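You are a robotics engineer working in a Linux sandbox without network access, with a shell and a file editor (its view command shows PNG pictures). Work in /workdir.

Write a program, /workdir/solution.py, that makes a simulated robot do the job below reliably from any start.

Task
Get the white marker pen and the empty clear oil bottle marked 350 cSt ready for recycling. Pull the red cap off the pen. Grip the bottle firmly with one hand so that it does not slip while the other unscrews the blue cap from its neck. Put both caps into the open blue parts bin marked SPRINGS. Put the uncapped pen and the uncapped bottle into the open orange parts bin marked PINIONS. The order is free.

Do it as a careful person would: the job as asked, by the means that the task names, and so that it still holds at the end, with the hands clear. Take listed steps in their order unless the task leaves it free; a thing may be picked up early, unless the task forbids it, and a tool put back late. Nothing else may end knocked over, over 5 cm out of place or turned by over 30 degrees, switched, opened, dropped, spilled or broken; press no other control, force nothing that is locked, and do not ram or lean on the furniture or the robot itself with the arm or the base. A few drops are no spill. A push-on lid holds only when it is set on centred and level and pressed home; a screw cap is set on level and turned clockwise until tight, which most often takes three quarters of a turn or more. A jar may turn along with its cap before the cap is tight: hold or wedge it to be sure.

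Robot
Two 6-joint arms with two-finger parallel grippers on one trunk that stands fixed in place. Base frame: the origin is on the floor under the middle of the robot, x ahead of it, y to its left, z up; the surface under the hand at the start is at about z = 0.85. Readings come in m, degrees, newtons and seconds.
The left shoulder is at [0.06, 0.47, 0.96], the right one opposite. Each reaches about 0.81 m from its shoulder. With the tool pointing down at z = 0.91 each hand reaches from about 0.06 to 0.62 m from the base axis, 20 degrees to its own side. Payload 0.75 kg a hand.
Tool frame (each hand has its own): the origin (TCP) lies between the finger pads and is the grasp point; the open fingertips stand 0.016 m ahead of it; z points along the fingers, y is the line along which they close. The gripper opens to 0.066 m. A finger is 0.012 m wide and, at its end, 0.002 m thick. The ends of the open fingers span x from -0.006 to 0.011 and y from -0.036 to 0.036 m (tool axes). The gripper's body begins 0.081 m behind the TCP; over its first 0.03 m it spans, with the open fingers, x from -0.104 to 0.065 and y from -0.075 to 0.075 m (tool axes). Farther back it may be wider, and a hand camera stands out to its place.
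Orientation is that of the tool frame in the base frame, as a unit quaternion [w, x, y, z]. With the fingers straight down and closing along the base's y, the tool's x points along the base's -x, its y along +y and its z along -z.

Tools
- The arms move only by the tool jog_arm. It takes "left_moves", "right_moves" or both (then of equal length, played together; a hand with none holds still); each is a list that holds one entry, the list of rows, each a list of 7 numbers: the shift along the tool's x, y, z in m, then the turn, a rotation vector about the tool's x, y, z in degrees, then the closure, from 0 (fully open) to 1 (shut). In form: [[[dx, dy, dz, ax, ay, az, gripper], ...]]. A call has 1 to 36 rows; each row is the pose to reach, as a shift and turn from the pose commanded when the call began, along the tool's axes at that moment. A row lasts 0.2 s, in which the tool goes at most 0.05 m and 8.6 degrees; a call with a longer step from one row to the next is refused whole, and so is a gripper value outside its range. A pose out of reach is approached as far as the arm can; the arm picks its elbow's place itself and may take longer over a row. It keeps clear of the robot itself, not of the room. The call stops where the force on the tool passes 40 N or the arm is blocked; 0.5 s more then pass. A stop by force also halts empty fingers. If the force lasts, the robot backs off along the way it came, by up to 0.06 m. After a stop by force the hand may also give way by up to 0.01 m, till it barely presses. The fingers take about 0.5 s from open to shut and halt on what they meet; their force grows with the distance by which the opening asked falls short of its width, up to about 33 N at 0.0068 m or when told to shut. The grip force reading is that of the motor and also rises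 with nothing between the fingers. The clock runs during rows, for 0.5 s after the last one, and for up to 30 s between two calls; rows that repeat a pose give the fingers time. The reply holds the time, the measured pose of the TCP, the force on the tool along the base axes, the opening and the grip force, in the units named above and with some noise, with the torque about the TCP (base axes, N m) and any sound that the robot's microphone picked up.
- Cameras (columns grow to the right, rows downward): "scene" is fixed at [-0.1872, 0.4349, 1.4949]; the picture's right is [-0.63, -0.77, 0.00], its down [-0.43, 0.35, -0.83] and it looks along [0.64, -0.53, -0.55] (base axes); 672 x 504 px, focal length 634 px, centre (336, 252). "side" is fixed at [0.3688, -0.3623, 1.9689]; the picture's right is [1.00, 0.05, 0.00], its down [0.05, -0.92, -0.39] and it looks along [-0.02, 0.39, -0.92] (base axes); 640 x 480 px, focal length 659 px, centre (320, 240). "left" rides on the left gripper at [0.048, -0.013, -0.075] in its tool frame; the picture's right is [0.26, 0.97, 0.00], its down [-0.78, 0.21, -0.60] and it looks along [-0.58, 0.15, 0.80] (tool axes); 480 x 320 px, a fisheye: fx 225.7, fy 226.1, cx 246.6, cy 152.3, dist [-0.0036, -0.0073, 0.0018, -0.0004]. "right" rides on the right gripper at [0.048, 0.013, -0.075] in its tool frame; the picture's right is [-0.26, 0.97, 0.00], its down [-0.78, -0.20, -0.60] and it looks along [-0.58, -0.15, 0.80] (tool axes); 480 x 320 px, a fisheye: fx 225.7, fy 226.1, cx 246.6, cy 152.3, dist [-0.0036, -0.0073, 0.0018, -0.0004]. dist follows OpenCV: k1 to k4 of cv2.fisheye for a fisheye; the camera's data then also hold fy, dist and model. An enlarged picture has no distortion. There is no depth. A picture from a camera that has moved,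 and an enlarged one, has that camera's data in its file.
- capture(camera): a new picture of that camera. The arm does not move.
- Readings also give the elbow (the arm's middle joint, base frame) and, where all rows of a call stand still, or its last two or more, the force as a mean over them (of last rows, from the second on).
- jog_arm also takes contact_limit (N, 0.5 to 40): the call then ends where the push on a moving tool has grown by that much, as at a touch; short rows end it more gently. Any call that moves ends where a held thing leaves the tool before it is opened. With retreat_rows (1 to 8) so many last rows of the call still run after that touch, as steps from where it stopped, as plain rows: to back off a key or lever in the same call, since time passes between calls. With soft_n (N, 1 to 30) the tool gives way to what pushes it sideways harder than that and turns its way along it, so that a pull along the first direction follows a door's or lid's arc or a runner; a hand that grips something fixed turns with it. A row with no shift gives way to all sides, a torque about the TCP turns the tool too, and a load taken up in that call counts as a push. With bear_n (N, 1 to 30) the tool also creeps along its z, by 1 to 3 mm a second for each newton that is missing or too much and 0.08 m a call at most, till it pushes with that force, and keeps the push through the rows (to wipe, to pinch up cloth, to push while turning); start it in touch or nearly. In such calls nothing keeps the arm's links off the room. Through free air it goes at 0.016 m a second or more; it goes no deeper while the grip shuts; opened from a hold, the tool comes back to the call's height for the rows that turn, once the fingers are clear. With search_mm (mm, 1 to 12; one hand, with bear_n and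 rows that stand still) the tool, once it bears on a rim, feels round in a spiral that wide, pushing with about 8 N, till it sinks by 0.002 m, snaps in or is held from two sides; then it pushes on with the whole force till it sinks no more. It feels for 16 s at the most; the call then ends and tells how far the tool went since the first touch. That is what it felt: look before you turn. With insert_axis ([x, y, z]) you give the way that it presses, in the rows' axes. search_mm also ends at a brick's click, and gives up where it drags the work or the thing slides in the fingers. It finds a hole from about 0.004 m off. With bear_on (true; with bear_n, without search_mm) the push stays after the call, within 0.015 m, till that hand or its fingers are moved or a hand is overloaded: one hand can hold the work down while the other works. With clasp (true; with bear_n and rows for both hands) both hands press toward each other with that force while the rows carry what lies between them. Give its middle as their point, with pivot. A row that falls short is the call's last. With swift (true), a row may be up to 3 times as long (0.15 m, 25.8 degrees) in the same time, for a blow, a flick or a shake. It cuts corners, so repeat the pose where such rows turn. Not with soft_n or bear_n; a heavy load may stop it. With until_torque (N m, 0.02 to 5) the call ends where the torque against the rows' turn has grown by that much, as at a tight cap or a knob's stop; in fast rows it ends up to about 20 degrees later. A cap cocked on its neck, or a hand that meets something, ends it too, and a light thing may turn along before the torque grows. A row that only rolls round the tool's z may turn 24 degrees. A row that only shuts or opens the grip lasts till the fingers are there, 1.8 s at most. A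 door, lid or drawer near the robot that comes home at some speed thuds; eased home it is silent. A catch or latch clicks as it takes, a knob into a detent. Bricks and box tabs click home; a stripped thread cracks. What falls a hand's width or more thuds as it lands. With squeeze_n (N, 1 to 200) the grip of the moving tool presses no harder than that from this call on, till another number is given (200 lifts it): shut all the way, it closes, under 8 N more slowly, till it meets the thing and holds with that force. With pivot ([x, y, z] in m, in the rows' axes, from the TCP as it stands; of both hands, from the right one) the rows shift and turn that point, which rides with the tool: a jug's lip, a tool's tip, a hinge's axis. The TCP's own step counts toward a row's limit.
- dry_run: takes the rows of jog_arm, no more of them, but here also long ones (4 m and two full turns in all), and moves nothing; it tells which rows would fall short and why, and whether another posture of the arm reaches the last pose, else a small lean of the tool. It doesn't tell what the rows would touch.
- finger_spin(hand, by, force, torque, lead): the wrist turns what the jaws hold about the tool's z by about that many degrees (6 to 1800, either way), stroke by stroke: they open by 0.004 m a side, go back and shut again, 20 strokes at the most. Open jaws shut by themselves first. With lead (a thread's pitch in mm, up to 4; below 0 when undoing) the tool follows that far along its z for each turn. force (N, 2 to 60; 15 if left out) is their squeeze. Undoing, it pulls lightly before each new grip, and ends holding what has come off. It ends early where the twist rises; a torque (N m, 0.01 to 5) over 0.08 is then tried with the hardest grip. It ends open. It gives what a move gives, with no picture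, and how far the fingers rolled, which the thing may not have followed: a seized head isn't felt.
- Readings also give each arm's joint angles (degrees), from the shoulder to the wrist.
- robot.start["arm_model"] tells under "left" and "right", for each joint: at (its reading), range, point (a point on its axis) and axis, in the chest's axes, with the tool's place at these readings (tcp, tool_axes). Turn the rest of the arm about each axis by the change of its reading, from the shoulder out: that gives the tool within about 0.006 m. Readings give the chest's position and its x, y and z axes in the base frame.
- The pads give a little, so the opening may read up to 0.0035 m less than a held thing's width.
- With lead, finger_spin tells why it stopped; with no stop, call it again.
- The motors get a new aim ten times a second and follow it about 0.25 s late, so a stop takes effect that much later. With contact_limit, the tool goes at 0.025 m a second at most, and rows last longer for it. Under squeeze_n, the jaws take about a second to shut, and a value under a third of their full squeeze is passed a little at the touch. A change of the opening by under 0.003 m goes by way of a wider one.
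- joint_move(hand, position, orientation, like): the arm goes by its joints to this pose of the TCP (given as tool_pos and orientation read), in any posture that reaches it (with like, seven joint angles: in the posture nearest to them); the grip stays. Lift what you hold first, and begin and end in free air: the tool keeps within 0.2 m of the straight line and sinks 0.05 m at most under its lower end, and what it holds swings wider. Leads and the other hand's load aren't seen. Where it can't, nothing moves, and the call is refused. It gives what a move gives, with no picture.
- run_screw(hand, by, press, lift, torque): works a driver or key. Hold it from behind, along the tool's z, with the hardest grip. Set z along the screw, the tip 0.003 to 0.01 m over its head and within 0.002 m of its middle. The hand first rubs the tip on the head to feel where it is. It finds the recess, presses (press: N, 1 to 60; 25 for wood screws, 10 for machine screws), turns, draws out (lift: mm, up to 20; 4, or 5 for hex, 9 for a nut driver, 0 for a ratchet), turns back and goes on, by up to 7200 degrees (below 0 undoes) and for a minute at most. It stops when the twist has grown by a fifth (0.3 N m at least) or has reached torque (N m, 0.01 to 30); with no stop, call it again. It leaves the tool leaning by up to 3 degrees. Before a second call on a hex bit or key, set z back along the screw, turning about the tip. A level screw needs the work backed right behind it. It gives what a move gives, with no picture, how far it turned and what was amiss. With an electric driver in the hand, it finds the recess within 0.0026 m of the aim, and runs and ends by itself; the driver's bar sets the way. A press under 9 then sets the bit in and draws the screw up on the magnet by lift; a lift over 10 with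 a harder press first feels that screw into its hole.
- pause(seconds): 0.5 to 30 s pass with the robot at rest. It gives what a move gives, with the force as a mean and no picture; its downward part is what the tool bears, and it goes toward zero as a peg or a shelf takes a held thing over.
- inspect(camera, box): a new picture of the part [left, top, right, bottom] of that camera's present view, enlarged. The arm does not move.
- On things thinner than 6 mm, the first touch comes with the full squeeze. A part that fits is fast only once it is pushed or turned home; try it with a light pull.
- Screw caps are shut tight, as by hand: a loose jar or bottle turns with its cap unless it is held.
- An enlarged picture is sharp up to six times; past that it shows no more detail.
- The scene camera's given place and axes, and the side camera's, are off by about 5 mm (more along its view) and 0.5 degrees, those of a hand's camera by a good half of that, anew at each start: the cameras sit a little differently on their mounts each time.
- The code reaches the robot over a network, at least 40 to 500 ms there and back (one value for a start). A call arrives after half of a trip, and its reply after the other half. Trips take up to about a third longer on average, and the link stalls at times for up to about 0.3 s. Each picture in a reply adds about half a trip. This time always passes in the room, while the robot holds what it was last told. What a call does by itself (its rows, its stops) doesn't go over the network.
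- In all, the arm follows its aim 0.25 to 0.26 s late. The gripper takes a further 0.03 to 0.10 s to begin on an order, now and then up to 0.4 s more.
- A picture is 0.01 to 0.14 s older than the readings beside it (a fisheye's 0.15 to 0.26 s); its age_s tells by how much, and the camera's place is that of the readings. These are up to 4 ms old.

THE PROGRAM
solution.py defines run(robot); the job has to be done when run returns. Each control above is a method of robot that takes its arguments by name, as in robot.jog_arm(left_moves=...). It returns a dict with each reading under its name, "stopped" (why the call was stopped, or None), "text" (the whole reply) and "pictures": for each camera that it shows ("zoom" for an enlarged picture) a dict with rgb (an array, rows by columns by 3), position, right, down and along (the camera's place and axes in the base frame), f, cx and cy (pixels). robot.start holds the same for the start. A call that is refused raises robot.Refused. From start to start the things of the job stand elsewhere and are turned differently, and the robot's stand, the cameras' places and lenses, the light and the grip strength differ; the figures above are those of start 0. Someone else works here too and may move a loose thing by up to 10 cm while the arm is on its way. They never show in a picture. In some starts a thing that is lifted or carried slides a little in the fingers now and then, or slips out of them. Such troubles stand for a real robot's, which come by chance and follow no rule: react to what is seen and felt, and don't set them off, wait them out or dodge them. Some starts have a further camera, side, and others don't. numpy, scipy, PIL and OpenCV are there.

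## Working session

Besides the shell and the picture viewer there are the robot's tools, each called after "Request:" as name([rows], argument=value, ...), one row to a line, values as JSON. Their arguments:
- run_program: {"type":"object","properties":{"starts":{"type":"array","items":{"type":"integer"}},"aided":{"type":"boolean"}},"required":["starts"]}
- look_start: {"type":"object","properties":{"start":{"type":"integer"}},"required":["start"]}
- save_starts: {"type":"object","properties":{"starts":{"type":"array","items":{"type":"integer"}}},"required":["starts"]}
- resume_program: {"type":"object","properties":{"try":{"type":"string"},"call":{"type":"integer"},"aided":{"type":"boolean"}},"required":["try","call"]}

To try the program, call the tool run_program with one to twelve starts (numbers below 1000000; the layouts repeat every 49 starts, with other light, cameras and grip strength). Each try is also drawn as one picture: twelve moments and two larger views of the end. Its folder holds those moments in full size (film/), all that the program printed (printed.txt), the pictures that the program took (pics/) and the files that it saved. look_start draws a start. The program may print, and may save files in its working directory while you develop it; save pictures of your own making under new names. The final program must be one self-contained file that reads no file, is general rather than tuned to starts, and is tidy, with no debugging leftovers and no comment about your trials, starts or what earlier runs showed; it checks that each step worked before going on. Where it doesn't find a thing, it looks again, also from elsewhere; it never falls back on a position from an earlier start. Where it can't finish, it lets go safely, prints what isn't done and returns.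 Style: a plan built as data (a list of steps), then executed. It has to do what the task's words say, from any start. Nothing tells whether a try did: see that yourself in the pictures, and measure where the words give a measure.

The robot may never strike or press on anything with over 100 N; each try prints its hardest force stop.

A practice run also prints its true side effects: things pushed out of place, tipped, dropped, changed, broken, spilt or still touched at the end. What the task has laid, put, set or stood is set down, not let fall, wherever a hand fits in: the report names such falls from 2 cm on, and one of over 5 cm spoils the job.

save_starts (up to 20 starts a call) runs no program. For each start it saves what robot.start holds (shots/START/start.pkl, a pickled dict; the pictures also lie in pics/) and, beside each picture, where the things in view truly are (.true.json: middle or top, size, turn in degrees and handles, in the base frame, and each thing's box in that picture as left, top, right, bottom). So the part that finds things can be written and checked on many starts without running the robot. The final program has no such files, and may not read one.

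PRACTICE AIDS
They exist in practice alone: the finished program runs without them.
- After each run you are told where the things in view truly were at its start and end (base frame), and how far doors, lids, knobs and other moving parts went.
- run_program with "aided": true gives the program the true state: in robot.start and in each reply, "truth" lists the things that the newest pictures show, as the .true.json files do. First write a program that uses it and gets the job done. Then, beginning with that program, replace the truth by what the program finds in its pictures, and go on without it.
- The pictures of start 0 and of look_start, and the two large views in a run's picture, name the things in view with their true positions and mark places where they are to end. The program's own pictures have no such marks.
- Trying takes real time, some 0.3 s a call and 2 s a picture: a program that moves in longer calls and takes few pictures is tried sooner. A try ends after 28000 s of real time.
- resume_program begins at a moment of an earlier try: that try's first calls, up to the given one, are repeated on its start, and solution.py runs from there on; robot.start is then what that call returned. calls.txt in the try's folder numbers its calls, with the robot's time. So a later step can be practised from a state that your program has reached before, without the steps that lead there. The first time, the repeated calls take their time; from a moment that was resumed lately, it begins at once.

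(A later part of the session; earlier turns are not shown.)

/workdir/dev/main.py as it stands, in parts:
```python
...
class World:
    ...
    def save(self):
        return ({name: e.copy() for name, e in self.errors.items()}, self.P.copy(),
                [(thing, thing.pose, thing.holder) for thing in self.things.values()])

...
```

View /workdir/runs/031_start923494/film.png

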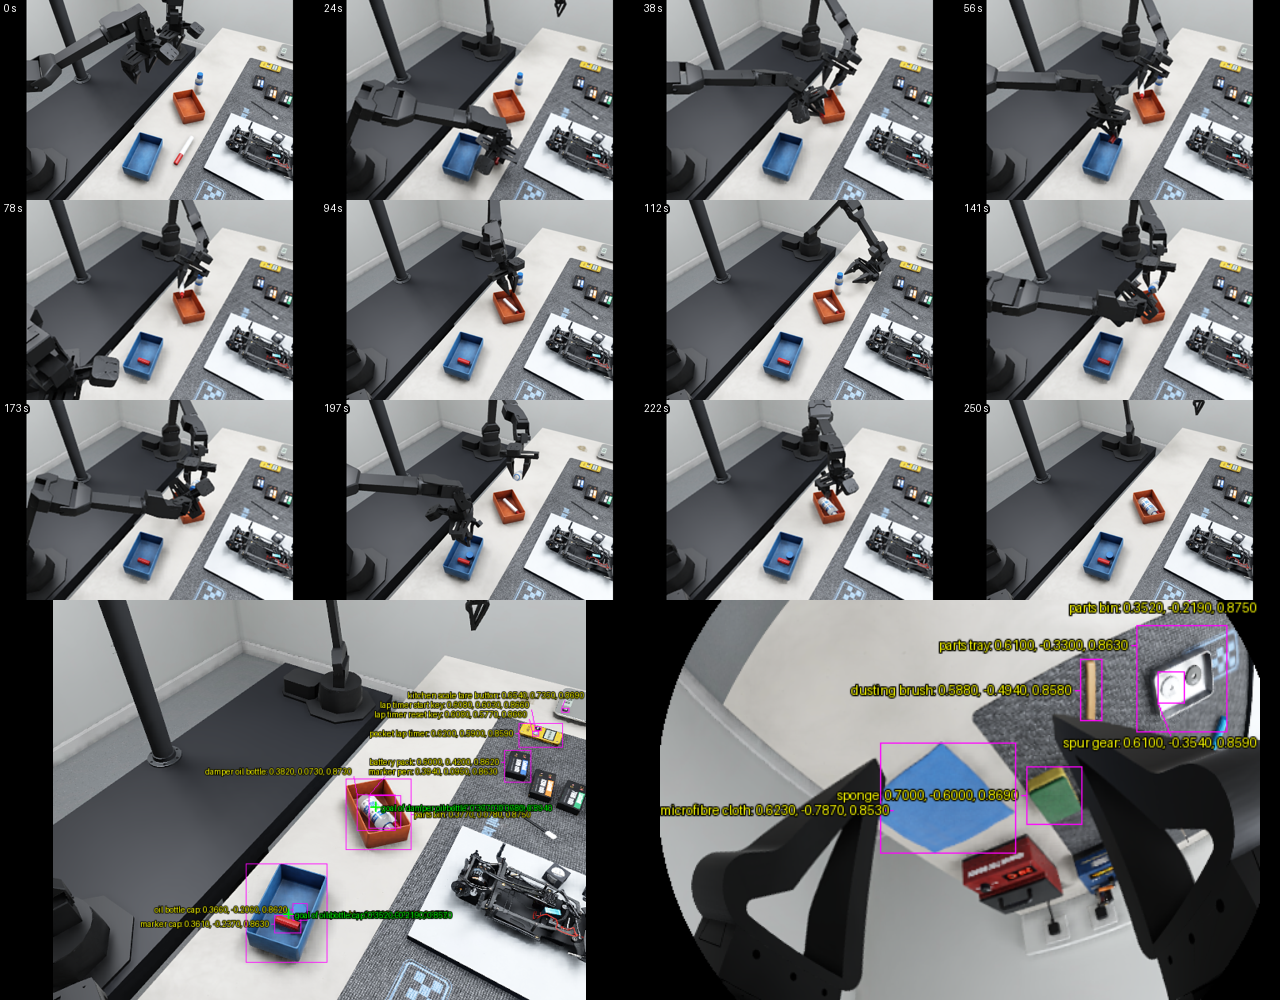

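View /workdir/runs/031_start144813/film.png

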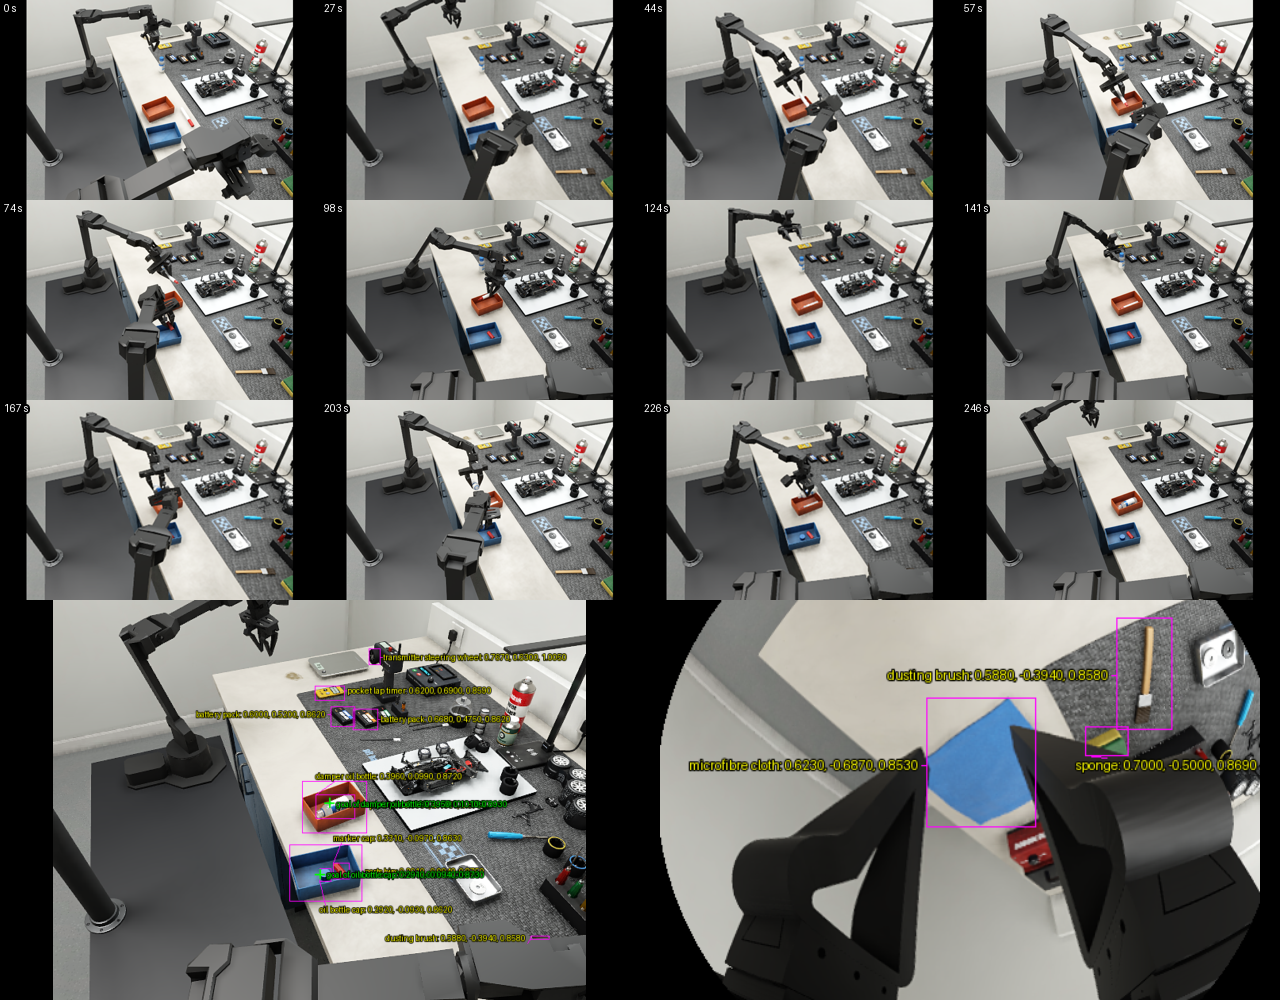

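View /workdir/runs/031_start848953/film.png

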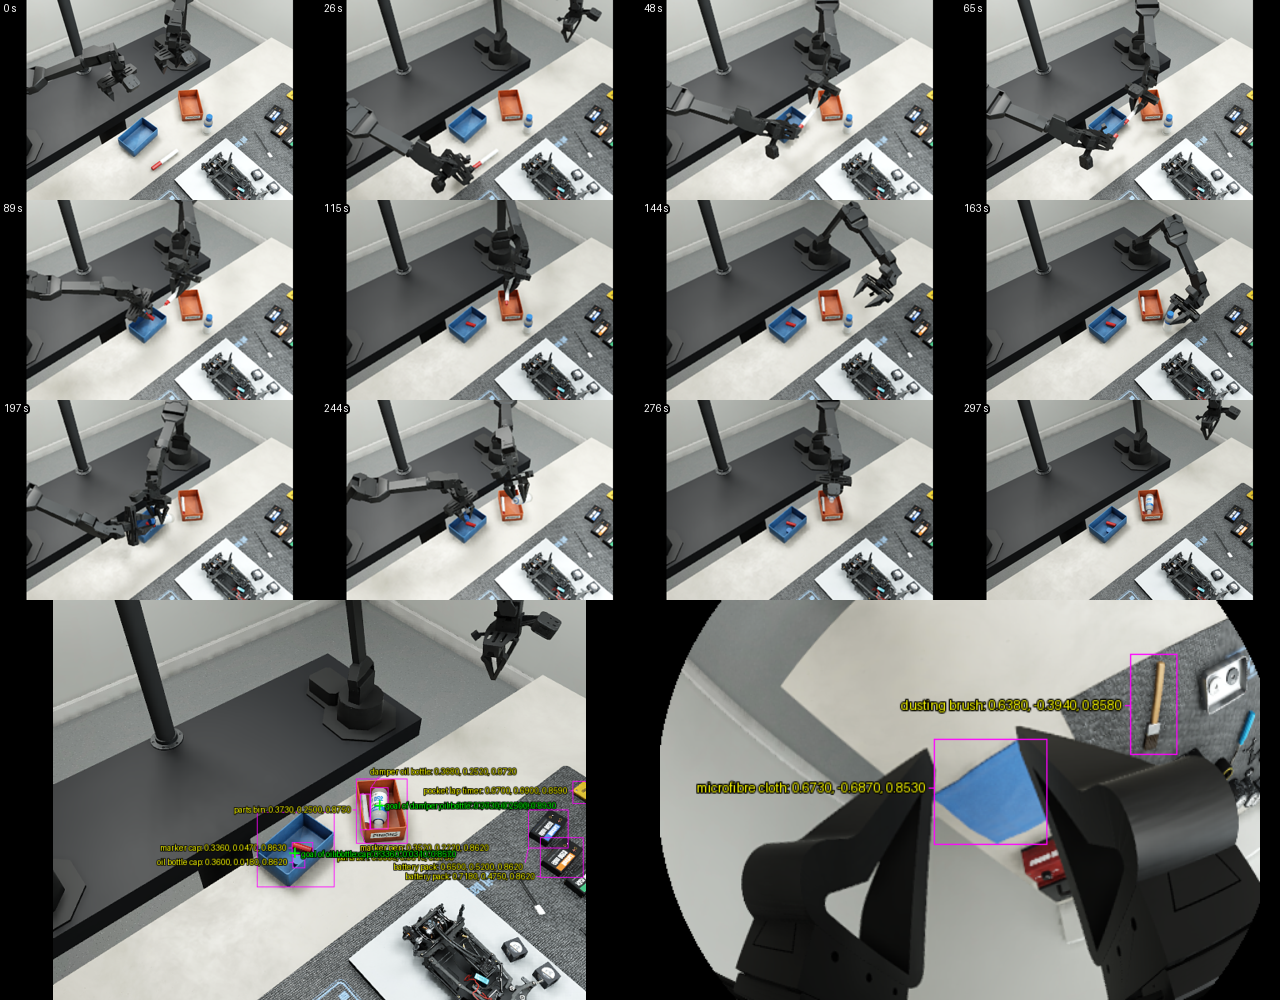

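```bash
cd /workdir && cat > dev/ends.py <<'E'
"""ends.py RUNPREFIX: the last film picture of each try, side by side."""
import sys,glob
from PIL import Image,ImageDraw
ds=sorted(glob.glob(f'/workdir/runs/{sys.argv[1]}*'))
W,H=448,336
im=Image.new('RGB',(4*W,H*((len(ds)+3)//4)))
for k,d in enumerate(ds):
    p=Image.open(sorted(glob.glob(d+'/film/*'))[-1]).convert('RGB').resize((W,H),Image.LANCZOS)
    ImageDraw.Draw(p).text((4,4),d.split('start')[-1],fill=(255,255,0))
    im.paste(p,(k%4*W,k//4*H))
im.save('/tmp/ends.png')
E
python3 dev/ends.py 031; head -30 runs/031_start172325/calls.txt | cut -c1-160; ls runs/031_start172325/pics | head -40
```

```text
1 15.6 s capture
2 16.5 s capture
3 24.4 s jog_arm
4 29.4 s jog_arm
5 29.8 s capture
6 30.6 s capture
7 31.5 s capture
8 32.4 s capture
9 33.3 s capture
10 40.6 s jog_arm
11 41.0 s capture
12 41.8 s capture
13 42.7 s capture
14 44.7 s jog_arm
15 45.2 s capture
16 47.1 s jog_arm
17 48.6 s jog_arm
18 50.2 s jog_arm
19 51.8 s jog_arm
20 53.5 s jog_arm
21 55.2 s jog_arm
22 55.7 s capture
23 56.5 s capture
24 57.4 s capture
25 63.4 s jog_arm
26 65.0 s jog_arm
27 65.5 s capture
28 70.6 s jog_arm
29 71.0 s capture
30 71.8 s capture
000_left.json
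000_left.png
000_right.json
000_right.png
000_scene.json
000_scene.png
000_side.json
000_side.png
001_scene.json
001_scene.png
002_side.json
002_side.png
006_right.json
006_right.png
008_scene.json
008_scene.png
009_side.json
009_side.png
010_scene.json
010_scene.png
011_side.json
011_side.png
014_right.json
014_right.png
015_scene.json
015_scene.png
016_side.json
016_side.png
018_right.json
018_right.png
027_right.json
027_right.png
028_scene.json
028_scene.png
029_side.json
029_side.png
033_right.json
033_right.png
036_left.json
036_left.png
```

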